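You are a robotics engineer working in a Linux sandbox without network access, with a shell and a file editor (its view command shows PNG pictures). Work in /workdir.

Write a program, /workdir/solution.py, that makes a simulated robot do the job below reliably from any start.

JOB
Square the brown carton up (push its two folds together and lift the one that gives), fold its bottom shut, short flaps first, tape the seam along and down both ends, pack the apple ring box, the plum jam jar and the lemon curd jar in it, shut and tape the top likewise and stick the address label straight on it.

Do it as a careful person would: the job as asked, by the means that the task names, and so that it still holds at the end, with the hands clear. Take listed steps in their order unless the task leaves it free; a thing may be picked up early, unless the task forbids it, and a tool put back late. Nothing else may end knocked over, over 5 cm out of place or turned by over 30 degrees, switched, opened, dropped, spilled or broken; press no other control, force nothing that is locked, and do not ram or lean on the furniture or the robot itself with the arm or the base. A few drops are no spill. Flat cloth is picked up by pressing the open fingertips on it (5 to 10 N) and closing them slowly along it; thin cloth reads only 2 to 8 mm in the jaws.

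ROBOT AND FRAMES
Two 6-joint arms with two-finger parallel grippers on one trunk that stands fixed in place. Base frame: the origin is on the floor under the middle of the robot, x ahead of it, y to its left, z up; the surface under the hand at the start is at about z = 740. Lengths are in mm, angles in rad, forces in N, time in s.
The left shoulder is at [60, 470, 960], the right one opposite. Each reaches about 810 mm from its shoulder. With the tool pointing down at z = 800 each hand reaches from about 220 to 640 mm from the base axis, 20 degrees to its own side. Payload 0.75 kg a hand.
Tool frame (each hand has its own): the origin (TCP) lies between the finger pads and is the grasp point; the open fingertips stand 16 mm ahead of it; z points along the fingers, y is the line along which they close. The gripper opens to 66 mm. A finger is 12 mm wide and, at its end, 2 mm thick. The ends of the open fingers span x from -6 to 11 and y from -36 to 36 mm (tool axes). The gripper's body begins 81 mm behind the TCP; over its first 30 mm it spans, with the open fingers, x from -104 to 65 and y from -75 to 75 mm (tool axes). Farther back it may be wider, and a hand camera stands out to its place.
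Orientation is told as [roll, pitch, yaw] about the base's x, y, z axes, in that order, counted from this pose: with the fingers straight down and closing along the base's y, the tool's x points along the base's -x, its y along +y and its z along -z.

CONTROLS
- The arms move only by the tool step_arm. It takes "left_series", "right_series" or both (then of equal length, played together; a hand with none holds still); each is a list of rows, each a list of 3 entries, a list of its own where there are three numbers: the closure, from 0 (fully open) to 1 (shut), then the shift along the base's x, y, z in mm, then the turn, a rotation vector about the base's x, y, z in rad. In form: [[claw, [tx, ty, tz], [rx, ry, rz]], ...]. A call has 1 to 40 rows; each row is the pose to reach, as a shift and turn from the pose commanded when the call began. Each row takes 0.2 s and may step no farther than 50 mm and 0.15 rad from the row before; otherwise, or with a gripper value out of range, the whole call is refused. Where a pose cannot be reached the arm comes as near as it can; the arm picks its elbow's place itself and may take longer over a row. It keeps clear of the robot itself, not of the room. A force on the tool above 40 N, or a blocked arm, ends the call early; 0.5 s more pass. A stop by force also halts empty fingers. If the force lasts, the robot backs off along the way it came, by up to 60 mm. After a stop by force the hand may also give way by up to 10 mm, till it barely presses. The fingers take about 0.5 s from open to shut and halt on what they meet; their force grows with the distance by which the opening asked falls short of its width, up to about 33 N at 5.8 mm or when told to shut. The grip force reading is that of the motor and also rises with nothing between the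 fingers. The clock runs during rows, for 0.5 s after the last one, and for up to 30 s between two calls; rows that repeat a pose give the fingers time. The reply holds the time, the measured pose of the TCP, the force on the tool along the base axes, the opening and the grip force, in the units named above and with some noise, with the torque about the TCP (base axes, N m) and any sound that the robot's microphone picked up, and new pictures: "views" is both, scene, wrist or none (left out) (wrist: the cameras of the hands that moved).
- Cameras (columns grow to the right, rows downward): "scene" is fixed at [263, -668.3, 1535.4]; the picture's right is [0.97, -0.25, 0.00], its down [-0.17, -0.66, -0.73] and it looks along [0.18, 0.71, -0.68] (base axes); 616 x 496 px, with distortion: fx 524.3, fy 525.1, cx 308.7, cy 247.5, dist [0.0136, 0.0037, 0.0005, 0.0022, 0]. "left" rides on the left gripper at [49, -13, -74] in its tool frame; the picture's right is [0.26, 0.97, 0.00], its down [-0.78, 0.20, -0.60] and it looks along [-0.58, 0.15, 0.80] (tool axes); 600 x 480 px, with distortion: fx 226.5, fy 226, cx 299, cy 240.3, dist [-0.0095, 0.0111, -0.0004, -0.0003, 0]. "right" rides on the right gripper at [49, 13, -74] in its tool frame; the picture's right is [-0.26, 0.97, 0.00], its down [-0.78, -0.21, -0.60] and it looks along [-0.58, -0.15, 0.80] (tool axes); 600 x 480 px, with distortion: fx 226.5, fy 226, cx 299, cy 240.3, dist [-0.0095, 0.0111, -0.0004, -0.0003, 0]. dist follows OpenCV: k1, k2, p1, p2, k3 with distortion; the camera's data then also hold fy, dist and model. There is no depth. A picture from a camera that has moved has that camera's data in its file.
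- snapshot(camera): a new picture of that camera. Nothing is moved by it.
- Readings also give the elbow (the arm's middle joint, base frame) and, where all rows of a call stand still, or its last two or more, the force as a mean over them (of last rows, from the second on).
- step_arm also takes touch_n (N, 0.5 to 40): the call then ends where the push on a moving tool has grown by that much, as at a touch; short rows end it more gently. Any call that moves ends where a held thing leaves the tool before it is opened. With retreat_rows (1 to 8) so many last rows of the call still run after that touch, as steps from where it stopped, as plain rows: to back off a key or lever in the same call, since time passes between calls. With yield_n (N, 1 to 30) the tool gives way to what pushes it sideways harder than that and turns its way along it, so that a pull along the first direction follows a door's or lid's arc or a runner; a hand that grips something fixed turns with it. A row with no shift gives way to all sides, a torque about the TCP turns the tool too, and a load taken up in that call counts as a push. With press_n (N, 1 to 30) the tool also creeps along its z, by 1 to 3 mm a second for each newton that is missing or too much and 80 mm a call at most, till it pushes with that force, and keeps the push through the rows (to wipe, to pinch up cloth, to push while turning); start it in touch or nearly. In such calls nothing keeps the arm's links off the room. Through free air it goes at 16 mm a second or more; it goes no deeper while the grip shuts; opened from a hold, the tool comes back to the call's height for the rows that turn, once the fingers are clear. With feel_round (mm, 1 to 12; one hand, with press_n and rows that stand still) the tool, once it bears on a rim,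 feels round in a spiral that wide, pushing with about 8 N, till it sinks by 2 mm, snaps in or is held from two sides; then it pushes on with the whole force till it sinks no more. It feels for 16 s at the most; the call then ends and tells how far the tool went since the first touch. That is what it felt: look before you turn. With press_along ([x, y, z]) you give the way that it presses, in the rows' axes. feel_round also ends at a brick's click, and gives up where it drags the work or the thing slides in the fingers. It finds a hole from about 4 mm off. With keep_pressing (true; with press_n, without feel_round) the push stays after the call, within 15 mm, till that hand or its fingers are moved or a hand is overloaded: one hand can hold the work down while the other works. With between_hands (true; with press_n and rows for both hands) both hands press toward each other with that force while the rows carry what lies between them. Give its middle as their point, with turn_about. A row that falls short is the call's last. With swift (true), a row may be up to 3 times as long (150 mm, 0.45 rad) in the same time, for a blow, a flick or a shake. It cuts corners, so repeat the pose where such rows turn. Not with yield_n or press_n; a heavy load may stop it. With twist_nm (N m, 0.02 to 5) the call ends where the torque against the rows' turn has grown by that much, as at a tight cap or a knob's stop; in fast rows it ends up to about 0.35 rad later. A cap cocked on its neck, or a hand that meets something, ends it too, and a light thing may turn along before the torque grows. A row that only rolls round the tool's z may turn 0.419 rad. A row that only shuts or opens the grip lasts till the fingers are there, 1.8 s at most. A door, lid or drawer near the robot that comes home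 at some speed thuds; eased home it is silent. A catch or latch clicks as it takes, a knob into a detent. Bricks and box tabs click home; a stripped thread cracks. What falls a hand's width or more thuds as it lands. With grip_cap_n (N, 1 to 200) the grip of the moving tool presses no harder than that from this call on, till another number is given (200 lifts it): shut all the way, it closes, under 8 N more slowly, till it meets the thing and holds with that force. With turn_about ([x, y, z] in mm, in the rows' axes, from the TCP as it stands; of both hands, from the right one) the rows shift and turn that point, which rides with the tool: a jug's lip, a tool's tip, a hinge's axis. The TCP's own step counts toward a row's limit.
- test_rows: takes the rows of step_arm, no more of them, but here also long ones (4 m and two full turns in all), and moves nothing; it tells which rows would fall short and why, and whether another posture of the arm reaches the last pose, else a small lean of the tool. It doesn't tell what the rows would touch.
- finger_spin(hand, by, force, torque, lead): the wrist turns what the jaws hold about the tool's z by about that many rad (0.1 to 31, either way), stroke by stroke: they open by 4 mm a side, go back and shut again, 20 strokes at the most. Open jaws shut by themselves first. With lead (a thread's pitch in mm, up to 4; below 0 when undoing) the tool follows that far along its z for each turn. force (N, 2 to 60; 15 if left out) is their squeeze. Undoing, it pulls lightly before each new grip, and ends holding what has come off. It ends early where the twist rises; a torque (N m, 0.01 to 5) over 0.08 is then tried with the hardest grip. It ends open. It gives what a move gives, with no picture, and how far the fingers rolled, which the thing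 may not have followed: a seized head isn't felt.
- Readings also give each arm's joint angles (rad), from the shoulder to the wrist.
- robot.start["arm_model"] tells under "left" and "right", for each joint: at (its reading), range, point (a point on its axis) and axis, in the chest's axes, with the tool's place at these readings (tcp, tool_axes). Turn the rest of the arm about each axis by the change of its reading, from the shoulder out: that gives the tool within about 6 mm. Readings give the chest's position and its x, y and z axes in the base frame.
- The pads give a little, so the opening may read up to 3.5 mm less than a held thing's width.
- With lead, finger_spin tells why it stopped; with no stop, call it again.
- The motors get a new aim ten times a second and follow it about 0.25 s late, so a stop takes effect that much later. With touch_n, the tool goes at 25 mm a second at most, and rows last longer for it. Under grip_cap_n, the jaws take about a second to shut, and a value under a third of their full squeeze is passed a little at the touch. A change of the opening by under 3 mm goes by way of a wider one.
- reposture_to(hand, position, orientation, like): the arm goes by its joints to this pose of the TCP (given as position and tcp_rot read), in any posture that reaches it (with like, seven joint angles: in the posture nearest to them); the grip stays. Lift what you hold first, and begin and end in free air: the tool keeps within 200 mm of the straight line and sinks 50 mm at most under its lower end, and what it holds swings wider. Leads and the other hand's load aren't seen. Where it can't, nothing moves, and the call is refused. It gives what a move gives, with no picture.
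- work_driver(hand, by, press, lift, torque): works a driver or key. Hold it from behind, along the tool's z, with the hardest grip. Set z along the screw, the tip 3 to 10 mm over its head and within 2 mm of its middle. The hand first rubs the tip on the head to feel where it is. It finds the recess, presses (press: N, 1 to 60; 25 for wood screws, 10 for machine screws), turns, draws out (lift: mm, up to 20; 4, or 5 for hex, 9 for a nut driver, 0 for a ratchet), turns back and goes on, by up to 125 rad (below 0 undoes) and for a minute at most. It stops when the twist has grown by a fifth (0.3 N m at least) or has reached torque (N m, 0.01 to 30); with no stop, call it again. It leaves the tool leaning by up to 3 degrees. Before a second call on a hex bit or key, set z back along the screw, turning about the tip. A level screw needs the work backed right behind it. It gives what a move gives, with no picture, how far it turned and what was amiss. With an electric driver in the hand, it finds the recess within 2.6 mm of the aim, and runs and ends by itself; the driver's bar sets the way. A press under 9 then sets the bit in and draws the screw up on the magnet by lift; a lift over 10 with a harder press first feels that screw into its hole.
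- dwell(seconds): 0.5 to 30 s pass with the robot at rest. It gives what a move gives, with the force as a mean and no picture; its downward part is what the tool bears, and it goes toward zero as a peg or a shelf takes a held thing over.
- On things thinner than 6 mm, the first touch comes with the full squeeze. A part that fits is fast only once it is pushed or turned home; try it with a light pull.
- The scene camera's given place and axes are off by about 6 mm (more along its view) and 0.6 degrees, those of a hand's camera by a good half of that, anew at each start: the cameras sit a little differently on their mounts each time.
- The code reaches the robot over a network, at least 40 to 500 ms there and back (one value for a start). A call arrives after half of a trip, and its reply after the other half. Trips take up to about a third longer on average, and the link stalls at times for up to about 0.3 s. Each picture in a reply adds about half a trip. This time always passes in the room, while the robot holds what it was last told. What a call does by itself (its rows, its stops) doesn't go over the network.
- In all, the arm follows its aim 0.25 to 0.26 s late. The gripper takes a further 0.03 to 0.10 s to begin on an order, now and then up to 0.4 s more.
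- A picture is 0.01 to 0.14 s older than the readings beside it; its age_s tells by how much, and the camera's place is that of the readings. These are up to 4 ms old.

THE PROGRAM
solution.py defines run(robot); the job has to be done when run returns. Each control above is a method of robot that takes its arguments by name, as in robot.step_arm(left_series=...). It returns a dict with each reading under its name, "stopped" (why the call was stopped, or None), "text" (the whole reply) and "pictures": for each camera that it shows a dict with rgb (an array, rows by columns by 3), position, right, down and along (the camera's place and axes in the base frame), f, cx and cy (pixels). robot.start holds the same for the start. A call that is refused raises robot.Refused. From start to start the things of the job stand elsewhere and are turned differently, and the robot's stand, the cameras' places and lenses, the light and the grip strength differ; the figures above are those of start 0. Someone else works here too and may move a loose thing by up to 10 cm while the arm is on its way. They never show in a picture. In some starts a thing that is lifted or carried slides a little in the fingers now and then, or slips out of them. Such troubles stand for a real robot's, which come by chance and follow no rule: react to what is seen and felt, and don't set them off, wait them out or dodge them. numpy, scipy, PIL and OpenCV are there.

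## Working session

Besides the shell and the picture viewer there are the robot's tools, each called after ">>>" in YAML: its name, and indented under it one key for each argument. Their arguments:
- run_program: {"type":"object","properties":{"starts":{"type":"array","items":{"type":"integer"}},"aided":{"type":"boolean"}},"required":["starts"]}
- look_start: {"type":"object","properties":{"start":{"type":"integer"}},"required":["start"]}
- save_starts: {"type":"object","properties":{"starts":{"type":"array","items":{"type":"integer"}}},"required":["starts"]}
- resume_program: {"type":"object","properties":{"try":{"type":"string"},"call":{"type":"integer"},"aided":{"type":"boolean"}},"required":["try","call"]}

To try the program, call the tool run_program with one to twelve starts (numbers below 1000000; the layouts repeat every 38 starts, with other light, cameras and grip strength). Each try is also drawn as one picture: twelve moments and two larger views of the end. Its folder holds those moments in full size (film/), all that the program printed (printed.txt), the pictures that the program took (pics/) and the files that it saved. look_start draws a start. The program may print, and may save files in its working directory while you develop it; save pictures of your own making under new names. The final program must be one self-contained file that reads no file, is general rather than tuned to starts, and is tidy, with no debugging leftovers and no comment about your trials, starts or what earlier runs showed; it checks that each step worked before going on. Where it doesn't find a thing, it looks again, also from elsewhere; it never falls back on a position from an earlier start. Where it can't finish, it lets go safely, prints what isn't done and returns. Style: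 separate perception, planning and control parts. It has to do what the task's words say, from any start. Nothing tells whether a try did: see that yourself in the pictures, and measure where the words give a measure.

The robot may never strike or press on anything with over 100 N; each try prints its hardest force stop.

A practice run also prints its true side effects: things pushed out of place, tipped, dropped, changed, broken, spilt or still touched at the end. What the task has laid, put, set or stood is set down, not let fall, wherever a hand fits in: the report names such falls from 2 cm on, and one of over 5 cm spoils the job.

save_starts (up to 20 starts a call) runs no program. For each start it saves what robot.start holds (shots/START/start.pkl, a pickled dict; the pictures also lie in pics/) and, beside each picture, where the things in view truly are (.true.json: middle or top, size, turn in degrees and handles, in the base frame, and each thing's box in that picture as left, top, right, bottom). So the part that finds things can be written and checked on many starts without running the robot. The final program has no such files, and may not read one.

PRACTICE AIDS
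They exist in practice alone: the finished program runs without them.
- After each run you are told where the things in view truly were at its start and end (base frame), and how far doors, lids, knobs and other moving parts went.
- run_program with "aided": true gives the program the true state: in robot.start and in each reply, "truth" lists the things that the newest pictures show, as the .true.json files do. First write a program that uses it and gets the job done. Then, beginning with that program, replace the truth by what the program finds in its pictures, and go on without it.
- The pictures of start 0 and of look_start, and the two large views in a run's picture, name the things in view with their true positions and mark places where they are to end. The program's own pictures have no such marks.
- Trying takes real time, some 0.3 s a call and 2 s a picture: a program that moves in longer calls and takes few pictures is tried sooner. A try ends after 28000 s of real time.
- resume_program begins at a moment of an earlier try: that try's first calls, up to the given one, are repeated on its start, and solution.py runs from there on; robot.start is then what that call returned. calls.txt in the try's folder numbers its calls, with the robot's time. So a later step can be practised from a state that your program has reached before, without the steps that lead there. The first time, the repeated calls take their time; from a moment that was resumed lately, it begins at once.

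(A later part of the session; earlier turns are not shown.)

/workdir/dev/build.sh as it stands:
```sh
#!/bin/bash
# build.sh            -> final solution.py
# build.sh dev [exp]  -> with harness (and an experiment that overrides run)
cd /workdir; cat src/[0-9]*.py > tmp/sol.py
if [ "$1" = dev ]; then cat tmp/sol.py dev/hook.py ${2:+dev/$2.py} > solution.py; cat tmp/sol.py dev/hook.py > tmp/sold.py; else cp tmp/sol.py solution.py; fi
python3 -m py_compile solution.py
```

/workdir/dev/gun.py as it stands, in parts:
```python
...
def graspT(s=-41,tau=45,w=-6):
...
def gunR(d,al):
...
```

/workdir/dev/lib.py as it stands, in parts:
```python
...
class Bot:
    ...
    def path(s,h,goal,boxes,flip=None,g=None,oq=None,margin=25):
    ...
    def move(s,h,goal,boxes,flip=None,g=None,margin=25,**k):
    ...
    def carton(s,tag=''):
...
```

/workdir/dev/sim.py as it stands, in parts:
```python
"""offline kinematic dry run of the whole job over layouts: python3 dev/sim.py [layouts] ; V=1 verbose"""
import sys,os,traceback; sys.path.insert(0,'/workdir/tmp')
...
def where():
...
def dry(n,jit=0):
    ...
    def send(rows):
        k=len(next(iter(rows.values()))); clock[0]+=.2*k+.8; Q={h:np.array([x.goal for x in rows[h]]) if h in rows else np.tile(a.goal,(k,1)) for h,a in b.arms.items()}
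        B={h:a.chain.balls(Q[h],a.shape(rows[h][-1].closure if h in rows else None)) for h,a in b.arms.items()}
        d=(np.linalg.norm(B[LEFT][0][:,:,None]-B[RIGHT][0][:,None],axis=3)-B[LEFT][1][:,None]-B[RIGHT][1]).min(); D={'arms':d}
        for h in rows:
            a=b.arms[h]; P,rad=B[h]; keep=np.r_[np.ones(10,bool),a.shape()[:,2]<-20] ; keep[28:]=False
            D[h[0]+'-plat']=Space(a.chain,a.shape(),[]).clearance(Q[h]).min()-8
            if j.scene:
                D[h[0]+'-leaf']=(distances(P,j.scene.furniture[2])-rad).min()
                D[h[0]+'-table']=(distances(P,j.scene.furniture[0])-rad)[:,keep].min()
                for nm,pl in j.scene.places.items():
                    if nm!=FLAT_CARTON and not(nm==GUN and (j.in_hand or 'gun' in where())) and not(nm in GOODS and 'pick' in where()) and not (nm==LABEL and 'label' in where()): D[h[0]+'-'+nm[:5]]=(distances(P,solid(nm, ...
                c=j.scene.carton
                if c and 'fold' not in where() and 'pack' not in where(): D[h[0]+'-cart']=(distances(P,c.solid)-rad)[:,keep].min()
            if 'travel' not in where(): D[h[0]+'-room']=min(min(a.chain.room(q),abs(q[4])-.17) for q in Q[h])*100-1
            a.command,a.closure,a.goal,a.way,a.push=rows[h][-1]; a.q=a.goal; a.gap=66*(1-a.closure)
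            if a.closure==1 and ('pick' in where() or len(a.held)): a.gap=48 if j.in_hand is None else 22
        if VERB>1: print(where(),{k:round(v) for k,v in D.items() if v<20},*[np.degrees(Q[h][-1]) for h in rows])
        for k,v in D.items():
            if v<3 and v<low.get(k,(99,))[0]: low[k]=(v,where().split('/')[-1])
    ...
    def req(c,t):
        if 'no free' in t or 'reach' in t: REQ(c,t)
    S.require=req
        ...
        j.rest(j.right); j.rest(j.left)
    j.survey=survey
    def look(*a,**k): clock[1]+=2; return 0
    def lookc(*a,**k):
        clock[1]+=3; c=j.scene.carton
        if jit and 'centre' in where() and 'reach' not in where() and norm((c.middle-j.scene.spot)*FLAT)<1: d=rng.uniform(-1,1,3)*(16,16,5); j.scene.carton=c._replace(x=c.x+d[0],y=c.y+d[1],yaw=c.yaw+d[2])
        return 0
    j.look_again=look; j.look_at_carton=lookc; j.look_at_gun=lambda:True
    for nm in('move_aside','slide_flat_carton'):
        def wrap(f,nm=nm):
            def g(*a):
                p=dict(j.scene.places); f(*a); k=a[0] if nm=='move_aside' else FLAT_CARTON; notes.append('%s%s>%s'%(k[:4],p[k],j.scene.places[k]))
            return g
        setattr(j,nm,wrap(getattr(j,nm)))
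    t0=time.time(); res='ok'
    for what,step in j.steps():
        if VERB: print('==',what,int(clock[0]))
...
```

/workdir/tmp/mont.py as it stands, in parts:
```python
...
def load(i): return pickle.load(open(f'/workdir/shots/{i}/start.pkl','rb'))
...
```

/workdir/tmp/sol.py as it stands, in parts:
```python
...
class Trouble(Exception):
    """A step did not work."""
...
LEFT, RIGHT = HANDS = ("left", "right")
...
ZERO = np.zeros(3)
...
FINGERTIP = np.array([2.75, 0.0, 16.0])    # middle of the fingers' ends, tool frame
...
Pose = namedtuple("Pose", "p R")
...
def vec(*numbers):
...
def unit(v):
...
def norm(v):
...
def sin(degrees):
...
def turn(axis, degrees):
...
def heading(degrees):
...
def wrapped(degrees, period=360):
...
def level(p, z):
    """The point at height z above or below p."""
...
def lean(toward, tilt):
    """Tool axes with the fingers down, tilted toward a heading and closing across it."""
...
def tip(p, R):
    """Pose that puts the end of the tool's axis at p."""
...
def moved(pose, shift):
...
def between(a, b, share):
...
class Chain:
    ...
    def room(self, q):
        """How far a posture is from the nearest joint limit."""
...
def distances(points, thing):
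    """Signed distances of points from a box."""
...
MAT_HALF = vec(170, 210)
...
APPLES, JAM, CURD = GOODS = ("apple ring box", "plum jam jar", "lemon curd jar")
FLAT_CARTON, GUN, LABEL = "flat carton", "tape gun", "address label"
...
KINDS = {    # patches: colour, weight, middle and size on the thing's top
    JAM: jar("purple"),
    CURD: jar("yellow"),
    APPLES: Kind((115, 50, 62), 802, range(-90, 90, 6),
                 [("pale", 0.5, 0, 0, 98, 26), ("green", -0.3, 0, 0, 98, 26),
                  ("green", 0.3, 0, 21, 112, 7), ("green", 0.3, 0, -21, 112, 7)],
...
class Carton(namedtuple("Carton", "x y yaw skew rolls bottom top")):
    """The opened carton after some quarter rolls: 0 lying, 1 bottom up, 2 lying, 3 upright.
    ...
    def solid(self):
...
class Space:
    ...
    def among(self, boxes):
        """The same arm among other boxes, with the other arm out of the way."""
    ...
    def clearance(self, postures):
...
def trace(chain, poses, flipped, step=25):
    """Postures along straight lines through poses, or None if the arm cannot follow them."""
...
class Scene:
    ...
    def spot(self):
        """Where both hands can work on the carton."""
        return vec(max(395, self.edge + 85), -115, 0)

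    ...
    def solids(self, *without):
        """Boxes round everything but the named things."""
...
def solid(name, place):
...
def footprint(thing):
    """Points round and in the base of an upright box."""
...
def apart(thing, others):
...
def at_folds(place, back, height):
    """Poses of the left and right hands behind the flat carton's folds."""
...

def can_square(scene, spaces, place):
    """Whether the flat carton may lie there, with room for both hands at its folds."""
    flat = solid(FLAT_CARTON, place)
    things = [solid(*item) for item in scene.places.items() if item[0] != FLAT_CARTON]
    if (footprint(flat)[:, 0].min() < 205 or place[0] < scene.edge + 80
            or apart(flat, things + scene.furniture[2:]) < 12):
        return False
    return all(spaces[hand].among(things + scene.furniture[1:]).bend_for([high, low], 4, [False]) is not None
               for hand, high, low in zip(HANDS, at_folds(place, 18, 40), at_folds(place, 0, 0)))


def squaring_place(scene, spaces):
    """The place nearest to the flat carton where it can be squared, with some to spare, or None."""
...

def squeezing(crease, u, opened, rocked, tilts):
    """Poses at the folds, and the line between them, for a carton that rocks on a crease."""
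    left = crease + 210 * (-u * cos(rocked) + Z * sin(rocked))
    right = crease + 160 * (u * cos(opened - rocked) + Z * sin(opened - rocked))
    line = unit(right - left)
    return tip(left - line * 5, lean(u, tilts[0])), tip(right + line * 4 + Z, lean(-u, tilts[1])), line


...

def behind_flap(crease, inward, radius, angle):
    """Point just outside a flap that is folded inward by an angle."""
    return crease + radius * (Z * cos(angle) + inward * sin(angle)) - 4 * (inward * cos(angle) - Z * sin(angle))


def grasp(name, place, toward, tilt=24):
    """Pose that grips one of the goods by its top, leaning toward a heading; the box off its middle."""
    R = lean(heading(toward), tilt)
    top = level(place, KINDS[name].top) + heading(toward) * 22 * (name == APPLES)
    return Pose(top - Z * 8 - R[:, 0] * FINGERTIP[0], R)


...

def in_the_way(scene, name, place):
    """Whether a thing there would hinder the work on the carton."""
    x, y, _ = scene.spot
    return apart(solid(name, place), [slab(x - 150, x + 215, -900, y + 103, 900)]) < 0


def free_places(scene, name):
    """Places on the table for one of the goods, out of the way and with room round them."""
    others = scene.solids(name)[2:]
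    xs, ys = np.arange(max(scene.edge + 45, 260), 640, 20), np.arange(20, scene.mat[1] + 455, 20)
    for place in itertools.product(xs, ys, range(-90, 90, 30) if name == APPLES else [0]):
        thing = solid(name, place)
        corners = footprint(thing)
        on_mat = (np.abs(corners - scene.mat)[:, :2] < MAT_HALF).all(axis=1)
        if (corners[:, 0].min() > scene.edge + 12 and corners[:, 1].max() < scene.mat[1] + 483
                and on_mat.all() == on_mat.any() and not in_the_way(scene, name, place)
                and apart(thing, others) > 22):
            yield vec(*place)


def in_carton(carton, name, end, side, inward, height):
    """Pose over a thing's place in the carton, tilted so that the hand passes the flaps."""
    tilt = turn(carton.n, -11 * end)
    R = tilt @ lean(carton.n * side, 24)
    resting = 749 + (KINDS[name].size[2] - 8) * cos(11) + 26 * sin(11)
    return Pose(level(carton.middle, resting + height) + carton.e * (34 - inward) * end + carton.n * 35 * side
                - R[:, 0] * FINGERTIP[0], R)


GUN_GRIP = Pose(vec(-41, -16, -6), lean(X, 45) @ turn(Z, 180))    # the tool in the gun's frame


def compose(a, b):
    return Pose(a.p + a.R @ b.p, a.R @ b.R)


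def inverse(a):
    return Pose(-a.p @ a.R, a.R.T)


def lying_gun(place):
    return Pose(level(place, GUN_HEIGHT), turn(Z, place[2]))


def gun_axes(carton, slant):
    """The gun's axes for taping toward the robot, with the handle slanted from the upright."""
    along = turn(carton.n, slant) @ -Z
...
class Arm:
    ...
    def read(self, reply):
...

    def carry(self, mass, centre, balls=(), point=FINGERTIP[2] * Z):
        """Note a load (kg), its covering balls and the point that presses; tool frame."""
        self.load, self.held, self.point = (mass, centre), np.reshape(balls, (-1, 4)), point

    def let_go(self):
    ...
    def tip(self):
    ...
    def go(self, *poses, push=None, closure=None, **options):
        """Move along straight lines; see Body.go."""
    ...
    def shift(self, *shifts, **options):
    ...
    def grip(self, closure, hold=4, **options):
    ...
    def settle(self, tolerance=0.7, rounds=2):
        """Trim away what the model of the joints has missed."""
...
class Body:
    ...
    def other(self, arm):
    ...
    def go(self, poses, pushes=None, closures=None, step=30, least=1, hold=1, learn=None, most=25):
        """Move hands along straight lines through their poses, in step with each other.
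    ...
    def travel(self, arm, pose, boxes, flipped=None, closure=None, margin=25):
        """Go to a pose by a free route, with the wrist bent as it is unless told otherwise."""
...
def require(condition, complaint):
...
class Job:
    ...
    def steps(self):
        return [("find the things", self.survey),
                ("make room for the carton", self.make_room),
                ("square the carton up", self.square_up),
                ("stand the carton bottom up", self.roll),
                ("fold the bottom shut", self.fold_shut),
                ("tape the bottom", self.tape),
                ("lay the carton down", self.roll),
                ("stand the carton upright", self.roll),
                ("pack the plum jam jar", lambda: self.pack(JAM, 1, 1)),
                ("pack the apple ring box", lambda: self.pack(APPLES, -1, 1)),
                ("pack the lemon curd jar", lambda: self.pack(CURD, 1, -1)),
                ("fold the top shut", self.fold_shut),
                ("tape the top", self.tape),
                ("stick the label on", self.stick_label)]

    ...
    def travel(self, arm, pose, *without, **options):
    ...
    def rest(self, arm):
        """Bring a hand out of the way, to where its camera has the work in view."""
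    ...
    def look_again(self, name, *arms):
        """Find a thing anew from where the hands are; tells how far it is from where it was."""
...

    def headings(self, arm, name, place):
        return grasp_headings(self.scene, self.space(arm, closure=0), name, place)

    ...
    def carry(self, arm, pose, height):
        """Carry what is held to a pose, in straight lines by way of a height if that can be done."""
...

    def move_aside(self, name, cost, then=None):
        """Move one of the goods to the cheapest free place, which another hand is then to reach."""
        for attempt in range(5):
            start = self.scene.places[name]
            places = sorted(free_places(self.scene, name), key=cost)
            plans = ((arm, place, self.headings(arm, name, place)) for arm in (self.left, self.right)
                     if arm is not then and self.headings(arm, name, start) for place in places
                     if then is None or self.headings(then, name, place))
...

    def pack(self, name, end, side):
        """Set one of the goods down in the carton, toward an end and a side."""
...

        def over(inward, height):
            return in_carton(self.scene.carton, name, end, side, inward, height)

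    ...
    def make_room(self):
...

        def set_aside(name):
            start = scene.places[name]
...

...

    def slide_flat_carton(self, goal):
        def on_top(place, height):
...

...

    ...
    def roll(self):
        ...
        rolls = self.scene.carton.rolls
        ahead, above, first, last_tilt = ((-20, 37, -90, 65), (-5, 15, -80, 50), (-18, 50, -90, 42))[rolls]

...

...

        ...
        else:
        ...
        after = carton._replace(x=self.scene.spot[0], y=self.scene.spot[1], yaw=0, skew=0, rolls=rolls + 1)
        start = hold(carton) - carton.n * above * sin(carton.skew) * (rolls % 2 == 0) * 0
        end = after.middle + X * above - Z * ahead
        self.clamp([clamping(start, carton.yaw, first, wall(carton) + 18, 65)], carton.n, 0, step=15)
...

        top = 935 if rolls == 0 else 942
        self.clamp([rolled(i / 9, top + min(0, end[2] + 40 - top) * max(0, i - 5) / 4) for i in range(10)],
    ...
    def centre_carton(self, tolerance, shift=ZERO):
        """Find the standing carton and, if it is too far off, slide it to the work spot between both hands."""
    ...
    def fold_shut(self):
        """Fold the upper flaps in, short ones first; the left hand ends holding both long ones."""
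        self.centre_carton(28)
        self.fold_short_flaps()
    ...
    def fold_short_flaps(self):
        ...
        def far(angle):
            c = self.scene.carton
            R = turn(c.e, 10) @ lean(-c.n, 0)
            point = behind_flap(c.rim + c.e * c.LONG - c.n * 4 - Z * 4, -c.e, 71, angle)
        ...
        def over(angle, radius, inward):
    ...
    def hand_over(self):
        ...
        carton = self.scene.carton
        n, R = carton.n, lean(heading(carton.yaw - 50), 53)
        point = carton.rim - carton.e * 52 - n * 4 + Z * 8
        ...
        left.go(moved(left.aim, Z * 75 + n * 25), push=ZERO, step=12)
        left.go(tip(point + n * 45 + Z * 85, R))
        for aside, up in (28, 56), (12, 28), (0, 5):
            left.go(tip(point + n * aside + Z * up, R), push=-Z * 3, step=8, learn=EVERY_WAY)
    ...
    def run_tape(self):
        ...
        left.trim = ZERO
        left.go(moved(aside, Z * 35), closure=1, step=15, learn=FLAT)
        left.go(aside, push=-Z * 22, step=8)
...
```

```bash
cd /workdir; python3 - <<'E'
import re
p='src/4_plan.py'; s=open(p).read()
a=s.index('def grasp(name'); b=s.index('def in_the_way')
s=s[:a]+'''Hold = namedtuple("Hold", "tilt along cant")    # the hand's lean, its place along the box, its lean sideways
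PACKING_HOLD = Hold(24, 22, 0)
HOLDS = [Hold(24, 0, 0), Hold(40, -22, 0), Hold(30, -22, 14), Hold(30, -22, -14)]


def grasp(name, place, toward, hold):
    """Pose that grips one of the goods by its top, leaning toward a heading."""
    R = turn(heading(toward), hold.cant) @ lean(heading(toward), hold.tilt)
    top = level(place, KINDS[name].top) + heading(toward) * hold.along * (name == APPLES)
    return Pose(top - Z * 8 - R[:, 0] * FINGERTIP[0], R)


def grasp_headings(scene, space, name, place, hold):
    """Headings with which a hand can take a thing up or set it down, the most reachable first."""
    def crowding(toward):
        postures = trace(space.chain, [moved(grasp(name, place, toward, hold), Z * z) for z in (0, 70)], False)
        if postures is None:
            return None
        clear = space.clearance(postures).min()
        spare = min(space.chain.room(q) for q in postures)
        return None if clear < 5 else -min(clear, 25) - 100 * min(spare, 0.3) + 5 * abs(postures[0, 5])

    space = space.among(scene.solids(name))
    headings = place[2] + vec(0, 180) if name == APPLES else range(-180, 180, 20)
    scores = {toward: crowding(toward) for toward in headings}
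    return sorted((toward for toward in scores if scores[toward] is not None), key=scores.get)


'''+s[b:]
a=s.index('def free_places'); b=s.index('def in_carton')
s=s[:a]+'''def free_places(scene, name):
    """Places on the table for one of the goods, out of the way and with room round them."""
    others = scene.solids(name)[2:]
    xs, ys = np.arange(max(scene.edge + 45, 270), 640, 20), np.arange(20, scene.mat[1] + 455, 20)
    for place in itertools.product(xs, ys, range(-90, 90, 30) if name == APPLES else [0]):
        thing = solid(name, place)
        corners = footprint(thing)
        if (corners[:, 0].min() > scene.edge + 12 and corners[:, 1].max() < scene.mat[1] + 483
                and not in_the_way(scene, name, place) and apart(thing, others) > 22):
            yield vec(*place)


Move = namedtuple("Move", "hand hold start_heading place end_heading")


def plan_move(scene, spaces, name, places):
    """How one hand can take one of the goods to the first of some places that allows it, or None."""
    ways = [(hand, hold, grasp_headings(scene, spaces[hand], name, scene.places[name], hold))
            for hold in HOLDS for hand in HANDS]
    for place in places if any(starts for *_, starts in ways) else ():
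        for hand, hold, starts in ways:
            ends = starts and grasp_headings(scene, spaces[hand], name, place, hold._replace(cant=0))
            if ends:
                return Move(hand, hold, starts[0], place, ends[0])
    return None


def plan_parking(scene, spaces, name):
    """A move that takes one of the goods out of the carton's way, not far and toward the robot."""
    def cost(place):
        return (0.3 * norm((place - scene.places[name])[:2]) + 0.2 * place[0]
                + abs(footprint(solid(name, place))[:, 1].min() - 70))

    return plan_move(scene, spaces, name, sorted(free_places(scene, name), key=cost))


def plan_relay(scene, spaces, name):
    """A move that brings one of the goods to where the right hand, with some to spare, can take it."""
    places = sorted(free_places(scene, name), key=lambda place: norm(place[:2] - (310, 75)))
    return plan_move(scene, spaces, name, (
        place for place in places if place[0] < 480 and place[1] < 170
        and all(grasp_headings(scene, spaces[RIGHT], name, place + d, PACKING_HOLD)
                for d in (ZERO, vec(5, 5, 5), vec(0, -5, -5)))))


'''+s[b:]
open(p,'w').write(s)

p='src/6_job.py'; s=open(p).read()
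s=s.replace('''                ("pack the plum jam jar", lambda: self.pack(JAM, 1, 1)),
                ("pack the apple ring box", lambda: self.pack(APPLES, -1, 1)),
                ("pack the lemon curd jar", lambda: self.pack(CURD, 1, -1)),
''','''                ("pack the goods", self.pack_goods),
''')
a=s.index('    def headings(self'); b=s.index('    def carry(self')
s=s[:a]+'''    def spaces(self, closure=0):
        return {arm.hand: self.space(arm, closure=closure) for arm in (self.left, self.right)}

    def pick(self, arm, name, toward, hold):
        """Take one of the goods up; False if it has to be planned anew."""
        place = self.scene.places[name]
        self.rest(self.body.other(arm))
        self.travel(arm, moved(grasp(name, place, toward, hold), Z * 70), flipped=False, closure=0, margin=20)
        if self.look_again(name, arm) > 12:
            return False
        place = self.scene.places[name]
        if name == APPLES:
            toward += wrapped(place[2] - toward, 180)
        pose = grasp(name, place, toward, hold)
        arm.go(moved(pose, Z * 30), step=14)
        arm.settle(1)
        arm.go(pose, step=6)
        arm.grip(1)
        thing = solid(name, place)
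        along = [-32, 0, 32] if name == APPLES else [0]
        balls = [[*(thing.centre + thing.R[:, 0] * s - pose.p) @ pose.R, 44] for s in along]
        arm.carry(0.15, (thing.centre - pose.p) @ pose.R, balls, ZERO)
        arm.go(moved(grasp(name, place, toward, hold), Z * 30), step=8)
        if not 40 < arm.gap < 56:
            arm.let_go()
            arm.grip(0)
            arm.shift(Z * 40)
            self.look_again(name, arm)
            return False
        del self.scene.places[name]
        return True

'''+s[b:]
a=s.index('    def move_aside(self'); b=s.index('        def over(inward, height)')
s=s[:a]+'''    def move(self, name, plan):
        """Move one of the goods on the table, unless it is not where the plan takes it to be."""
        arm = self.body.arms[plan.hand]
        if not self.pick(arm, name, plan.start_heading, plan.hold):
            return
        on_mat = (np.abs(plan.place - self.scene.mat)[:2] < MAT_HALF + 10).all()
        pose = moved(grasp(name, plan.place, plan.end_heading, plan.hold._replace(cant=0)), Z * 2 * on_mat)
        self.carry(arm, moved(pose, Z * 25), 895)
        arm.settle(1.5, 1)
        arm.let_go()
        arm.go(pose, step=5)
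        arm.grip(0)
        arm.shift(Z * 70, step=12)
        self.scene.places[name] = plan.place
        self.look_again(name, arm)
        self.rest(arm)

    def pack_goods(self):
        """Pack with the right hand; the left one brings what is beyond its reach."""
        scene = self.scene
        for attempt in range(20):
            waiting = [name for name in GOODS if name in scene.places]
            if not waiting:
                return
            self.centre_carton(30)
            spaces = self.spaces()
            ready = {name: grasp_headings(scene, spaces[RIGHT], name, scene.places[name], PACKING_HOLD)
                     for name in waiting}
            name = next((name for name in waiting if ready[name]), None)
            if name is None:
                waiting.sort(key=lambda name: norm(scene.places[name][:2] - (310, 75)))
                plans = ((name, planner(scene, spaces, name))
                         for planner in (plan_relay, plan_parking) for name in waiting)
                name, plan = next((item for item in plans if item[1]), (None, None))
                require(plan, f"the {waiting[0]} is out of reach")
                self.move(name, plan)
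            elif self.pick(self.right, name, ready[name][0], PACKING_HOLD):
                second_jar = name != APPLES and not {JAM, CURD} & set(scene.places)
                self.put_in(name, -1 if name == APPLES else 1, -1 if second_jar else 1)
        raise Trouble("the goods could not be picked up")

    def put_in(self, name, end, side):
        """Set what the right hand holds down in the carton, toward an end and a side."""
        arm = self.right

'''+s[b:]
a=s.index('        def set_aside(name)'); b=s.index('    def slide_flat_carton')
s=s[:a].rstrip()+'''
        for attempt in range(14):
            hindering = [name for name in GOODS if in_the_way(scene, name, scene.places[name])]
            if not hindering:
                spaces = self.spaces(0.4)
                if can_square(scene, spaces, scene.places[FLAT_CARTON]):
                    return
                place = squaring_place(scene, spaces)
                if place is not None:
                    self.slide_flat_carton(place)
                    continue
                hindering = sorted(GOODS, key=lambda name: footprint(solid(name, scene.places[name]))[:, 1].min())
            plans = ((name, plan_parking(scene, self.spaces(), name)) for name in hindering)
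            name, plan = next((item for item in plans if item[1]), (None, None))
            require(plan, f"the {hindering[0]} cannot be moved out of the way")
            self.move(name, plan)
        raise Trouble("the flat carton is out of reach")

'''+s[b:]
s=s.replace("        start = hold(carton) - carton.n * above * sin(carton.skew) * (rolls % 2 == 0) * 0\n","        start = hold(carton)\n")
open(p,'w').write(s)
p='dev/sim.py'; s=open(p).read()
s=s.replace("('move_aside','slide_flat_carton')","('move','slide_flat_carton')").replace("nm=='move_aside'","nm=='move'").replace("notes.append('%s%s>%s'%(k[:4],p[k],j.scene.places[k]))","notes.append('%s%s>%s%s'%(k[:4],p[k],j.scene.places[k],a[1][0][0]+str(HOLDS.index(a[1][1])) if nm=='move' else ''))").replace("'no free' in t or 'reach' in t","'no free' in t or 'reach' in t or 'cannot' in t").replace("'pack' not in where()","'put_in' not in where()")
open(p,'w').write(s)
E
dev/build.sh dev; python3 - <<'E'
import sys; sys.path[:0]=['/workdir/tmp','/workdir/dev']
from sol import *
import gun as G
print(np.abs(G.graspT()[1]-GUN_GRIP.R).max())
c=Carton(400,-100,7,0,1,'shut','open')
print(np.abs(G.gunR(-c.e,-30)-gun_axes(c,-30)).max())
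from lib import lean as _ 
E
(N=1 timeout 550 python3 dev/sim.py 0 1 2 3 4 5 6 7 8 9 > tmp/s1.txt 2>&1 &  N=1 timeout 550 python3 dev/sim.py 35 17 23 28 36 37 10 27 14 31 > tmp/s2.txt 2>&1; wait); cat tmp/s1.txt tmp/s2.txt
```

```text
1.2246467991473532e-16
1.1102230246251565e-16
0 FAIL tape the top: the left hand cannot get to [354. -84. 885.] @tape:1890/run_tape:1979 t=785 pics=107 jumps=8 cpu=20 r-cart:-26@clamp:1697 l-cart:-4@clamp:1697 flat[466. -94. -89.]>[460. -90. -98.] lemo[309. 197.  20.]>[311.  80.   0.]l0 appl[408. 199. -69.]>[311.  80. -90.]l0
1 FAIL make room for the carton: the flat carton is out of reach @make_room:1605 t=402 pics=56 jumps=0 cpu=56 l-leaf:-20@pick:1504 appl[561. 125.  14.]>[490. 120. -30.]l0 appl[490. 120. -30.]>[490. 120. -30.]l0 appl[490. 120. -30.]>[490. 120. -30.]l0 appl[490. 120. -30.]>[490. 120. -30.]l0 appl[490. 120. -30.]>[490. 120. -30.]l0 appl[490. 120. -30.]>[490. 120. -30.]l0 appl[490. 120. -30.]>[490. 120. -30.]l0 appl[490. 120. -30.]>[490. 120. -30.]l0 appl[490. 120. -30.]>[490. 120. -30.]l0 appl[490. 120. -30.]>[490. 120. -30.]l0 appl[490. 120. -30.]>[490. 120. -30.]l0 appl[490. 120. -30.]>[490. 120. -30.]l0 appl[490. 120. -30.]>[490. 120. -30.]l0 appl[490. 120. -30.]>[490. 120. -30.]l0
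2 FAIL tape the top: the left hand cannot get to [354. -84. 885.] @tape:1890/run_tape:1979 t=787 pics=107 jumps=8 cpu=20 r-cart:-26@clamp:1697 l-cart:-4@clamp:1697 flat[ 445. -230. -106.]>[ 370. -170.  -98.] appl[487.  88.  -7.]>[315.  80. -90.]l2 lemo[599.  82.   8.]>[315.  80.   0.]l0
3 FAIL make room for the carton: the flat carton is out of reach @make_room:1605 t=414 pics=56 jumps=0 cpu=56  appl[453.  57.   2.]>[443.  80.   0.]l0 appl[443.  80.   0.]>[443.  80.   0.]l0 appl[443.  80.   0.]>[443.  80.   0.]l0 appl[443.  80.   0.]>[443.  80.   0.]l0 appl[443.  80.   0.]>[443.  80.   0.]l0 appl[443.  80.   0.]>[443.  80.   0.]l0 appl[443.  80.   0.]>[443.  80.   0.]l0 appl[443.  80.   0.]>[443.  80.   0.]l0 appl[443.  80.   0.]>[443.  80.   0.]l0 appl[443.  80.   0.]>[443.  80.   0.]l0 appl[443.  80.   0.]>[443.  80.   0.]l0 appl[443.  80.   0.]>[443.  80.   0.]l0 appl[443.  80.   0.]>[443.  80.   0.]l0 appl[443.  80.   0.]>[443.  80.   0.]l0
4 FAIL make room for the carton: the flat carton is out of reach @make_room:1605 t=541 pics=56 jumps=0 cpu=59  appl[427.  75. -90.]>[415. 120.  30.]l0 plum[311.  55.  74.]>[275. 100.   0.]l0 appl[415. 120.  30.]>[415. 120.  30.]l0 appl[415. 120.  30.]>[415. 120.  30.]l0 appl[415. 120.  30.]>[415. 120.  30.]l0 appl[415. 120.  30.]>[415. 120.  30.]l0 appl[415. 120.  30.]>[415. 120.  30.]l0 appl[415. 120.  30.]>[415. 120.  30.]l0 appl[415. 120.  30.]>[415. 120.  30.]l0 appl[415. 120.  30.]>[415. 120.  30.]l0 appl[415. 120.  30.]>[415. 120.  30.]l0 appl[415. 120.  30.]>[415. 120.  30.]l0 appl[415. 120.  30.]>[415. 120.  30.]l0 appl[415. 120.  30.]>[415. 120.  30.]l0
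Traceback (most recent call last):
  File "/workdir/dev/sim.py", line 65, in <module>
    for n in list(map(int,sys.argv[1:])) or range(38): dry(n,int(os.environ.get('J',0)))
                                                       ~~~^^^^^^^^^^^^^^^^^^^^^^^^^^^^^^
  File "/workdir/dev/sim.py", line 61, in dry
    try: step()
         ~~~~^^
  File "/workdir/dev/sim.py", line 43, in survey
    c=T.get('brown carton',dict(centre=[m[0]-10,m[1]+70],yaw=-100)); sc.places[FLAT_CARTON]=vec(*(vec(*c['centre'])+heading(c['yaw'])*80)[:2],c['yaw'])
                                                                                                  ~~~~~~~~~~~~~~~~~^~~~~~~~~~~~~~~~~~~~~
ValueError: operands could not be broadcast together with shapes (2,) (3,) 
35 FAIL pack the goods: the apple ring box is out of reach @pack_goods:1558 t=596 pics=82 jumps=8 cpu=18 r-cart:-26@clamp:1697 l-cart:-4@clamp:1697 l-lemon:0@leave_walls:1753 flat[ 482. -177.  -83.]>[ 370. -160.  -98.] lemo[453. 112.  10.]>[327.  80.   0.]l0 plum[412. 213. -84.]>[327.  80.   0.]l0
17 FAIL make room for the carton: the flat carton is out of reach @make_room:1605 t=414 pics=56 jumps=0 cpu=48  plum[303. -45.  -4.]>[295. 100.   0.]l0 appl[443.  53.   8.]>[435.  40.   0.]l2 appl[435.  40.   0.]>[435.  40.   0.]l0 appl[435.  40.   0.]>[435.  40.   0.]l0 appl[435.  40.   0.]>[435.  40.   0.]l0 appl[435.  40.   0.]>[435.  40.   0.]l0 appl[435.  40.   0.]>[435.  40.   0.]l0 appl[435.  40.   0.]>[435.  40.   0.]l0 appl[435.  40.   0.]>[435.  40.   0.]l0 appl[435.  40.   0.]>[435.  40.   0.]l0 appl[435.  40.   0.]>[435.  40.   0.]l0 appl[435.  40.   0.]>[435.  40.   0.]l0 appl[435.  40.   0.]>[435.  40.   0.]l0 appl[435.  40.   0.]>[435.  40.   0.]l0
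23 FAIL fold the bottom shut: the right hand cannot get to [ 520. -124. 1041.] @fold_shut:1788/fold_short_flaps:1809/travel:1389 t=179 pics=19 jumps=3 cpu=2 r-cart:-26@clamp:1697 appl[599. -63.  -8.]>[467.  60.   0.]r1 flat[ 522. -297.  -90.]>[ 430. -230.  -82.]
28 FAIL make room for the carton: the flat carton is out of reach @make_room:1605 t=427 pics=56 jumps=0 cpu=34  appl[318.  18. -76.]>[311. 100.   0.]l0 plum[543.  17.  63.]>[551.  40.   0.]l0 plum[551.  40.   0.]>[551.  40.   0.]l0 plum[551.  40.   0.]>[551.  40.   0.]l0 plum[551.  40.   0.]>[551.  40.   0.]l0 plum[551.  40.   0.]>[551.  40.   0.]l0 plum[551.  40.   0.]>[551.  40.   0.]l0 plum[551.  40.   0.]>[551.  40.   0.]l0 plum[551.  40.   0.]>[551.  40.   0.]l0 plum[551.  40.   0.]>[551.  40.   0.]l0 plum[551.  40.   0.]>[551.  40.   0.]l0 plum[551.  40.   0.]>[551.  40.   0.]l0 plum[551.  40.   0.]>[551.  40.   0.]l0 plum[551.  40.   0.]>[551.  40.   0.]l0
36 FAIL tape the top: the left hand cannot get to [354. -84. 885.] @tape:1890/run_tape:1979 t=816 pics=114 jumps=8 cpu=21 r-cart:-26@clamp:1697 l-cart:-4@clamp:1697 flat[ 415. -165.  -82.]>[ 415. -100.  -82.] plum[371. 259. -71.]>[335.  80.   0.]l0 appl[491. 197. -78.]>[335.  80. -90.]l0 lemo[632. 130.  72.]>[335.  80.   0.]l0
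37 FAIL tape the top: the left hand cannot get to [354. -84. 885.] @tape:1890/run_tape:1979 t=816 pics=114 jumps=8 cpu=23 r-cart:-33@clamp:1697 l-cart:-4@clamp:1697 flat[ 406. -229.  -84.]>[ 400. -160.  -84.] plum[430. 141.  87.]>[307.  80.   0.]l0 appl[385. 250.  77.]>[307.  80. -90.]l0 lemo[616.  58. -39.]>[307.  80.   0.]l1
10 FAIL make room for the carton: the flat carton is out of reach @make_room:1605 t=510 pics=56 jumps=0 cpu=51  plum[333. 234.  -9.]>[283. 140.   0.]l0 plum[283. 140.   0.]>[283. 140.   0.]l0 plum[283. 140.   0.]>[283. 140.   0.]l0 plum[283. 140.   0.]>[283. 140.   0.]l0 plum[283. 140.   0.]>[283. 140.   0.]l0 plum[283. 140.   0.]>[283. 140.   0.]l0 plum[283. 140.   0.]>[283. 140.   0.]l0 plum[283. 140.   0.]>[283. 140.   0.]l0 plum[283. 140.   0.]>[283. 140.   0.]l0 plum[283. 140.   0.]>[283. 140.   0.]l0 plum[283. 140.   0.]>[283. 140.   0.]l0 plum[283. 140.   0.]>[283. 140.   0.]l0 plum[283. 140.   0.]>[283. 140.   0.]l0 plum[283. 140.   0.]>[283. 140.   0.]l0
27 FAIL make room for the carton: the flat carton is out of reach @make_room:1605 t=437 pics=56 jumps=0 cpu=50  appl[394. 198. -36.]>[367. 160. -60.]l0 appl[367. 160. -60.]>[367. 160. -60.]l0 appl[367. 160. -60.]>[367. 160. -60.]l0 appl[367. 160. -60.]>[367. 160. -60.]l0 appl[367. 160. -60.]>[367. 160. -60.]l0 appl[367. 160. -60.]>[367. 160. -60.]l0 appl[367. 160. -60.]>[367. 160. -60.]l0 appl[367. 160. -60.]>[367. 160. -60.]l0 appl[367. 160. -60.]>[367. 160. -60.]l0 appl[367. 160. -60.]>[367. 160. -60.]l0 appl[367. 160. -60.]>[367. 160. -60.]l0 appl[367. 160. -60.]>[367. 160. -60.]l0 appl[367. 160. -60.]>[367. 160. -60.]l0 appl[367. 160. -60.]>[367. 160. -60.]l0
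14 FAIL make room for the carton: the flat carton is out of reach @make_room:1605 t=470 pics=56 jumps=0 cpu=39  plum[385. 110.  40.]>[370. 100.   0.]l0 plum[370. 100.   0.]>[370. 100.   0.]l0 plum[370. 100.   0.]>[370. 100.   0.]l0 plum[370. 100.   0.]>[370. 100.   0.]l0 plum[370. 100.   0.]>[370. 100.   0.]l0 plum[370. 100.   0.]>[370. 100.   0.]l0 plum[370. 100.   0.]>[370. 100.   0.]l0 plum[370. 100.   0.]>[370. 100.   0.]l0 plum[370. 100.   0.]>[370. 100.   0.]l0 plum[370. 100.   0.]>[370. 100.   0.]l0 plum[370. 100.   0.]>[370. 100.   0.]l0 plum[370. 100.   0.]>[370. 100.   0.]l0 plum[370. 100.   0.]>[370. 100.   0.]l0 plum[370. 100.   0.]>[370. 100.   0.]l0
31 FAIL pack the goods: the apple ring box is out of reach @pack_goods:1558 t=566 pics=75 jumps=8 cpu=15 l-plum :-6@clamp:1697 r-cart:-26@clamp:1697 l-cart:-4@clamp:1697 flat[ 465. -228.  -83.]>[ 460. -150.  -98.] lemo[358. 167. -46.]>[335.  80.   0.]l0Traceback (most recent call last):
  File "<stdin>", line 7, in <module>
ImportError: cannot import name 'lean' from 'lib' (/workdir/dev/lib.py)
```

```bash
cd /workdir; python3 - <<'E'
import pickle,numpy as np
W=pickle.load(open('data/layouts.pkl','rb'))
for n in range(38):
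    T,m=W[n]; mm=np.array(T.get('mat',m))[:2]; l=T.get('leaflet')
    print(n,mm.round(),(np.array(l['centre'][:2])-mm).round() if l else None,l and l.get('yaw'),l and l.get('size'),end=' || ' if n%2==0 else '\n')
print([ (n,W[n][0].keys()) for n in (5,)])
E
```

```text
0 [ 448. -136.] [349. -27.] -91.0 [420.0, 193.0, 265.0] || 1 [ 384. -180.] None None None
2 [ 432. -200.] None None None || 3 [ 440. -224.] None None None
4 [ 432. -200.] None None None || 5 [ 432. -100.] None None None
6 [ 396. -252.] None None None || 7 [ 452. -296.] [294.  85.] -83.0 [420.0, 193.0, 265.0]
8 [ 440. -200.] None None None || 9 [ 428. -152.] None None None
10 [440. -92.] None None None || 11 [ 432. -200.] [360.  -5.] -92.0 [420.0, 193.0, 265.0]
12 [ 484. -256.] None None None || 13 [ 436. -192.] None None None
14 [ 380. -144.] [321. -17.] -95.0 [420.0, 193.0, 265.0] || 15 [ 476. -248.] None None None
16 [ 488. -248.] None None None || 17 [ 452. -200.] None None None
18 [ 500. -188.] None None None || 19 [ 440. -204.] None None None
20 [ 384. -208.] None None None || 21 [ 452. -156.] [326.  64.] -84.0 [420.0, 193.0, 265.0]
22 [ 476. -148.] None None None || 23 [ 544. -284.] None None None
24 [380. -80.] None None None || 25 [ 500. -152.] None None None
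26 [ 400. -192.] None None None || 27 [444. -84.] None None None
28 [ 428. -192.] None None None || 29 [ 428. -208.] None None None
30 [ 440. -248.] None None None || 31 [ 492. -200.] None None None
32 [ 464. -224.] None None None || 33 [ 444. -232.] None None None
34 [ 504. -152.] [319. -44.] -105.0 [420.0, 193.0, 265.0] || 35 [ 484. -152.] None None None
36 [ 492. -148.] None None None || 37 [ 444. -212.] None None None
[(5, dict_keys(['apple ring box', 'brown carton inside', 'plum jam jar', 'lemon curd jar', 'address label', 'label feeder', 'brown carton left bottom flap', 'brown carton front bottom flap', 'brown carton left wall', 'brown carton back bottom flap', 'brown carton back wall', 'brown carton left top flap', 'brown carton right bottom flap', 'brown carton front top flap', 'brown carton right wall', 'brown carton back top flap']))]
```

```bash
cd /workdir; python3 - <<'E'
p='src/4_plan.py'; s=open(p).read()
a=s.index('def can_square'); b=s.index('def squeezing')
s=s[:a]+'''def squaring_room(scene, spaces, place):
    """Balls (middles, radii) that the flat carton there and the hands at its folds fill, or None."""
    flat = solid(FLAT_CARTON, place)
    fixed = scene.solids(FLAT_CARTON, *GOODS)[1:]
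    points = footprint(flat)
    if points[:, 0].min() < 205 or place[0] < scene.edge + 80 or apart(flat, fixed) < 12:
        return None
    middles, radii = [points], [np.full(len(points), 10)]
    for hand, high, low in zip(HANDS, at_folds(place, 16, 40), at_folds(place, 6, -4)):
        space = spaces[hand].among(fixed)
        postures = trace(space.chain, [high, low], False)
        if postures is None or space.clearance(postures).min() < 4:
            return None
        balls = space.chain.balls(postures, space.hand_balls)
        middles, radii = middles + list(balls[0]), radii + [balls[1]] * len(postures)
    return np.vstack(middles), np.concatenate(radii)


def hinders(name, place, room, margin):
    return (distances(room[0], solid(name, place)) - room[1]).min() < margin


def plan_squaring(scene, spaces):
    """Where to square the carton with the least moving of things, and the room that this takes."""
    def effort(place):
        return 0 if place is now else 50 + 0.25 * norm((place - now) * (1, 1, 6))

    now, best = scene.places[FLAT_CARTON], (np.inf, None, None)
    options = [vec(x, y, yaw) for x in range(340, 500, 20) for y in range(-280, -60, 15)
               for yaw in (now[2], -98, -90, -82)]
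    for place in [now] + sorted(options, key=effort):
        if effort(place) >= best[0]:
            break
        spare = [ZERO] if place is now else [vec(10, -10, 0), vec(-10, 10, 0)]
        rooms = [squaring_room(scene, spaces, place + d) for d in spare]
        if all(rooms):
            room = tuple(map(np.concatenate, zip(*rooms)))
            moves = sum(hinders(name, scene.places[name], room, 3) or in_the_way(scene, name, scene.places[name])
                        for name in GOODS)
            best = min(best, (effort(place) + 110 * moves, place, room), key=lambda option: option[0])
    return best[1:]


'''+s[b:]
s=s.replace('''def plan_parking(scene, spaces, name):
    """A move that takes one of the goods out of the carton's way, not far and toward the robot."""
    def cost(place):
        return (0.3 * norm((place - scene.places[name])[:2]) + 0.2 * place[0]
                + abs(footprint(solid(name, place))[:, 1].min() - 70))

    return plan_move(scene, spaces, name, sorted(free_places(scene, name), key=cost))
''','''def plan_parking(scene, spaces, name, room=None):
    """A move that takes one of the goods out of the carton's way and of a room, toward the robot."""
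    def cost(place):
        return (0.3 * norm((place - scene.places[name])[:2]) + 0.3 * place[0]
                + abs(footprint(solid(name, place))[:, 1].min() - 90))

    return plan_move(scene, spaces, name, (place for place in sorted(free_places(scene, name), key=cost)
                                           if not (room and hinders(name, place, room, 18))))
''')
s=s.replace('''def grasp(name''','''def grasp(name''')
s=s.replace('''def behind_flap(''','''def steeper_between(a, b):
    """A pose half way, steep enough for the wrist to stay bent."""
    p, R = between(a, b, 0.5)
    return Pose(p, turn(unit(np.cross(Z, R[:, 2])), 18) @ R)


def behind_flap(''')
s=s.replace("return vec(max(395, self.edge + 85), -115, 0)","return vec(max(390, self.edge + 72), -115, 0)")
open(p,'w').write(s)

p='src/6_job.py'; s=open(p).read()
a=s.index('        for attempt in range(14)'); b=s.index('    def slide_flat_carton')
s=s[:a]+'''        for attempt in range(14):
            place, room = plan_squaring(scene, self.spaces(0.4))
            require(room, "there is no room to square the carton")
            hindering = [name for name in GOODS
                         if hinders(name, scene.places[name], room, 3) or in_the_way(scene, name, scene.places[name])]
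            if hindering:
                plans = ((name, plan_parking(scene, self.spaces(), name, room)) for name in hindering)
                name, plan = next((item for item in plans if item[1]), (None, None))
                require(plan, f"the {hindering[0]} cannot be moved out of the way")
                self.move(name, plan)
            elif place is scene.places[FLAT_CARTON]:
                return
            else:
                self.slide_flat_carton(place)
        raise Trouble("the flat carton is out of reach")

'''+s[b:]
s=s.replace("((-20, 37, -90, 65), (-5, 15, -80, 50)","((-20, 48, -90, 65), (-5, 15, -80, 50)")
s=s.replace("top = 935 if rolls == 0 else 942","top = 945")
s=s.replace("R = turn(c.e, 10) @ lean(-c.n, 0)","R = turn(c.e, np.interp(angle, (0, 54), (22, 10))) @ lean(-c.n, 0)")
s=s.replace("lean(heading(carton.yaw - 50), 53)","lean(heading(-44), 50)")
s=s.replace("        left.go(tip(point + n * 45 + Z * 85, R))\n","        above = tip(point + n * 45 + Z * 85, R)\n        left.go(steeper_between(left.aim, above), above)\n")
s=s.replace("left.go(moved(aside, Z * 35), closure=1,","left.go(steeper_between(left.aim, moved(aside, Z * 35)), moved(aside, Z * 35), closure=1,")
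s=s.replace("self.centre_carton(28)","self.centre_carton(22)")
open(p,'w').write(s)
p='dev/sim.py'; s=open(p).read()
s=s.replace("centre=[m[0]-10,m[1]+70]","centre=[m[0]-10,m[1]+70,0]").replace("or 'cannot' in t","or 'cannot' in t or 'no room' in t").replace("if c and 'fold' not in where()","if c and c.rolls and 'fold' not in where()")
open(p,'w').write(s)
E
dev/build.sh dev; python3 -c "
import sys; sys.path[:0]=['tmp']
from sol import *
a=Pose(ZERO,lean(X,50)); print(steeper_between(a,a).R[:,2])"
(N=1 timeout 550 python3 dev/sim.py 0 1 2 3 4 5 6 7 8 9 > tmp/s1.txt 2>&1 &  N=1 timeout 550 python3 dev/sim.py 35 17 23 28 36 37 10 27 14 31 > tmp/s2.txt 2>&1; wait); cat tmp/s1.txt tmp/s2.txt | sed 's/\. */ /g' | cut -c1-420
```

```text
[ 0.52991926  0.         -0.8480481 ]
0 ok t=958 pics=120 jumps=10 cpu=22 arms:-7@run_tape:2007 l-room:2@clamp:1724 l-cart:-12@stick_label:2071 r-cart:-4@clamp:1724 r-room:-6@roll_to:1989 r-plat:-2@roll_to:1989 l-plat:-17@stick_label:2072 flat[466 -94 -89 ]>[ 460 -100 -98 ] lemo[309 197 20 ]>[311 80 0 ]l0 appl[408 199 -69 ]>[311 80 -90 ]l0
1 ok t=1019 pics=131 jumps=10 cpu=26 r-room:-8@take_gun:1940 arms:-7@run_tape:2007 l-room:2@clamp:1724 l-cart:-12@stick_label:2071 r-cart:-4@clamp:1724 l-leaf:-20@pick:1532 r-plat:-2@roll_to:1989 l-plat:-17@stick_label:2072 lemo[355 160 -49 ]>[390 240 0 ]l0 flat[ 380 -179 -94 ]>[380 -85 -82 ] lemo[390 240 0 ]>[310 80 0 ]l0 plum[293 258 -62 ]>[310 80 0 ]l0 appl[561 125 14 ]>[310 80 -90 ]l0
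2 ok t=992 pics=124 jumps=10 cpu=26 arms:-7@run_tape:2007 l-room:2@clamp:1724 l-cart:-12@stick_label:2071 r-cart:-4@clamp:1724 r-room:-6@roll_to:1989 r-plat:-2@roll_to:1989 l-plat:-17@stick_label:2072 appl[487 88 -7 ]>[315 240 0 ]l2 flat[ 445 -230 -106 ]>[ 400 -160 -106 ] appl[315 240 0 ]>[315 80 -90 ]l0 lemo[599 82 8 ]>[315 80 0 ]l0
3 FAIL make room for the carton: the apple ring box cannot be moved out of the way @make_room:1626 t=10 pics=0 jumps=0 cpu=3 
4 ok t=1027 pics=128 jumps=10 cpu=30 arms:-7@run_tape:2007 l-room:2@clamp:1724 l-cart:-12@stick_label:2071 r-cart:-4@clamp:1724 r-room:-6@roll_to:1989 r-plat:-2@roll_to:1989 l-plat:-17@stick_label:2072 appl[427 75 -90 ]>[435 200 60 ]l0 plum[311 55 74 ]>[275 120 0 ]l0 flat[ 369 -238 -92 ]>[ 380 -160 -98 ] lemo[345 197 -24 ]>[315 80 0 ]l0 appl[435 200 60 ]>[315 80 -90 ]l0
5 FAIL make room for the carton: there is no room to square the carton @make_room:1620 t=11 pics=0 jumps=0 cpu=2 
6 FAIL make room for the carton: the apple ring box cannot be moved out of the way @make_room:1626 t=43 pics=4 jumps=0 cpu=6  plum[342 42 -21 ]>[610 120 0 ]l0
7 FAIL make room for the carton: the apple ring box cannot be moved out of the way @make_room:1626 t=11 pics=0 jumps=0 cpu=3 
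/workdir/tmp/sol py:50: RuntimeWarning: invalid value encountered in divide
  return np asarray(v, float) / np linalg norm(v)
  r = _umath_linalg det(a, signature=signature)
Traceback (most recent call last):
  File "/workdir/dev/sim py", line 65, in <module>
    for n in list(map(int,sys argv[1:])) or range(38): dry(n,int(os environ get('J',0)))
                                                       ~~~^^^^^^^^^^^^^^^^^^^^^^^^^^^^^^
  File "/workdir/dev/sim py", line 61, in dry
    try: step()
         ~~~~^^
  File "/workdir/tmp/sol py", line 1631, in make_room
    self slide_flat_carton(place)
    ~~~~~~~~~~~~~~~~~~~~~~^^^^^^^
  File "/workdir/dev/sim py", line 55, in g
    p=dict(j scene places); f(*a); k=a[0] if nm=='move' else FLAT_CARTON; notes append('%s%s>%s%s'%(k[:4],p[k],j scene places[k],a[1][0][0]+str(HOLDS index(a[1][1])) if nm=='move' else ''))
                            ~^^^^
  File "/workdir/tmp/sol py", line 1648, in slide_flat_carton
    arm go(on_top(start + (goal - start) * share, 0), push=pull - Z * 7, step=6, least=3, learn=FLAT)
    ~~~~~~^^^^^^^^^^^^^^^^^^^^^^^^^^^^^^^^^^^^^^^^^^^^^^^^^^^^^^^^^^^^^^^^^^^^^^^^^^^^^^^^^^^^^^^^^^^
  File "/workdir/tmp/sol py", line 1195, in go
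    return self body go({self hand: list(poses)}, {self hand: push}, {self hand: closure}, **options)
           ~~~~~~~~~~~~^^^^^^^^^^^^^^^^^^^^^^^^^^^^^^^^^^^^^^^^^^^^^^^^^^^^^^^^^^^^^^^^^^^^^^^^^^^^^^
  File "/workdir/tmp/sol py", line 1267, in go
    self play(goals, pushes or {}, closures or {}, hold)
    ~~~~~~~~~^^^^^^^^^^^^^^^^^^^^^^^^^^^^^^^^^^^^^^^^^^^
  File "/workdir/tmp/sol py", line 1291, in play
    if any(norm(b command p - a command p) > 48
       ~~~^^^^^^^^^^^^^^^^^^^^^^^^^^^^^^^^^^^^^
  File "/workdir/tmp/sol py", line 1292, in <genexpr>
    or norm(spin_of(b command R @ a command R T)) > 0 145 for a, b in pairs):
            ~~~~~~~^^^^^^^^^^^^^^^^^^^^^^^^^^^^^
  File "/workdir/tmp/sol py", line 76, in spin_of
    return Rotation from_matrix(R) as_rotvec()
           ~~~~~~~~~~~~~~~~~~~~^^^
  File "scipy/spatial/transform/_rotation pyx", line 1159, in scipy spatial transform _rotation Rotation from_matrix
numpy linalg LinAlgError: SVD did not converge
35 FAIL pack the goods: the apple ring box is out of reach @pack_goods:1586 t=625 pics=86 jumps=8 cpu=20 arms:-7@run_tape:2007 l-room:2@clamp:1724 l-cart:-4@clamp:1724 r-cart:-4@clamp:1724 lemo[453 112 10 ]>[327 240 0 ]l0 flat[ 482 -177 -83 ]>[ 420 -100 -83 ] lemo[327 240 0 ]>[327 80 0 ]l0 plum[412 213 -84 ]>[327 80 0 ]l0
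17 ok t=1051 pics=135 jumps=10 cpu=33 arms:-7@run_tape:2007 l-room:2@clamp:1724 l-cart:-12@stick_label:2071 r-cart:-4@clamp:1724 r-room:-6@roll_to:1989 r-plat:-2@roll_to:1989 l-plat:-17@stick_label:2072 appl[443 53 8 ]>[335 200 30 ]l2 plum[303 -45 -4 ]>[575 40 0 ]l0 flat[ 498 -248 -79 ]>[ 400 -145 -79 ] appl[335 200 30 ]>[315 80 -90 ]l0 lemo[423 138 17 ]>[315 80 0 ]l0 plum[575 40 0 ]>[315 80 0 ]l0
23 FAIL make room for the carton: the apple ring box cannot be moved out of the way @make_room:1626 t=11 pics=0 jumps=0 cpu=2 
28 ok t=1035 pics=128 jumps=10 cpu=29 arms:-7@run_tape:2007 l-room:2@clamp:1724 l-cart:-12@stick_label:2071 r-cart:-4@clamp:1724 l-addre:0@leave_walls:1780 r-plat:-2@roll_to:1989 r-room:-6@roll_to:1989 l-plat:-17@stick_label:2072 appl[318 18 -76 ]>[631 200 -60 ]l0 plum[543 17 63 ]>[271 140 0 ]l0 flat[ 486 -259 -66 ]>[ 360 -145 -90 ] lemo[352 218 -58 ]>[311 80 0 ]l0 appl[631 200 -60 ]>[311 80 -90 ]l0
36 ok t=983 pics=127 jumps=10 cpu=21 arms:-7@run_tape:2007 l-room:2@clamp:1724 l-cart:-12@stick_label:2071 r-cart:-4@clamp:1724 r-room:-6@roll_to:1989 r-plat:-2@roll_to:1989 l-plat:-17@stick_label:2072 flat[ 415 -165 -82 ]>[ 400 -100 -82 ] plum[371 259 -71 ]>[335 80 0 ]l0 appl[491 197 -78 ]>[335 80 -90 ]l0 lemo[632 130 72 ]>[335 80 0 ]l0
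37 ok t=987 pics=127 jumps=10 cpu=23 arms:-7@run_tape:2007 l-room:2@clamp:1724 l-cart:-12@stick_label:2071 r-cart:-4@clamp:1724 r-room:-6@roll_to:1989 r-plat:-2@roll_to:1989 l-plat:-17@stick_label:2072 flat[ 406 -229 -84 ]>[ 380 -160 -84 ] plum[430 141 87 ]>[307 80 0 ]l0 appl[385 250 77 ]>[307 80 -90 ]l0 lemo[616 58 -39 ]>[307 80 0 ]l1
10 FAIL make room for the carton: there is no room to square the carton @make_room:1620 t=11 pics=0 jumps=0 cpu=2 
27 FAIL make room for the carton: there is no room to square the carton @make_room:1620 t=11 pics=0 jumps=0 cpu=2 
14 FAIL stick the label on: the label is out of reach @stick_label:2038 t=956 pics=130 jumps=8 cpu=24 r-plat:-2@roll_to:1989 arms:-7@run_tape:2007 l-room:2@clamp:1724 l-cart:-4@clamp:1724 r-cart:-4@clamp:1724 l-leaf:-24@pick:1532 r-room:-6@roll_to:1989 plum[385 110 40 ]>[590 220 0 ]l0 lemo[293 236 -9 ]>[270 260 0 ]l0 flat[ 316 -179 -86 ]>[360 -85 -86 ] lemo[270 260 0 ]>[310 80 0 ]l0 appl[557 119 -4 ]>[310 80 -90 ]l0 
31 FAIL pack the goods: the apple ring box is out of reach @pack_goods:1586 t=567 pics=75 jumps=8 cpu=15 arms:-7@run_tape:2007 l-plum :1@clamp:1724 l-room:2@clamp:1724 l-cart:-4@clamp:1724 r-cart:-4@clamp:1724 flat[ 465 -228 -83 ]>[ 380 -190 -98 ] lemo[358 167 -46 ]>[335 80 0 ]l0
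```

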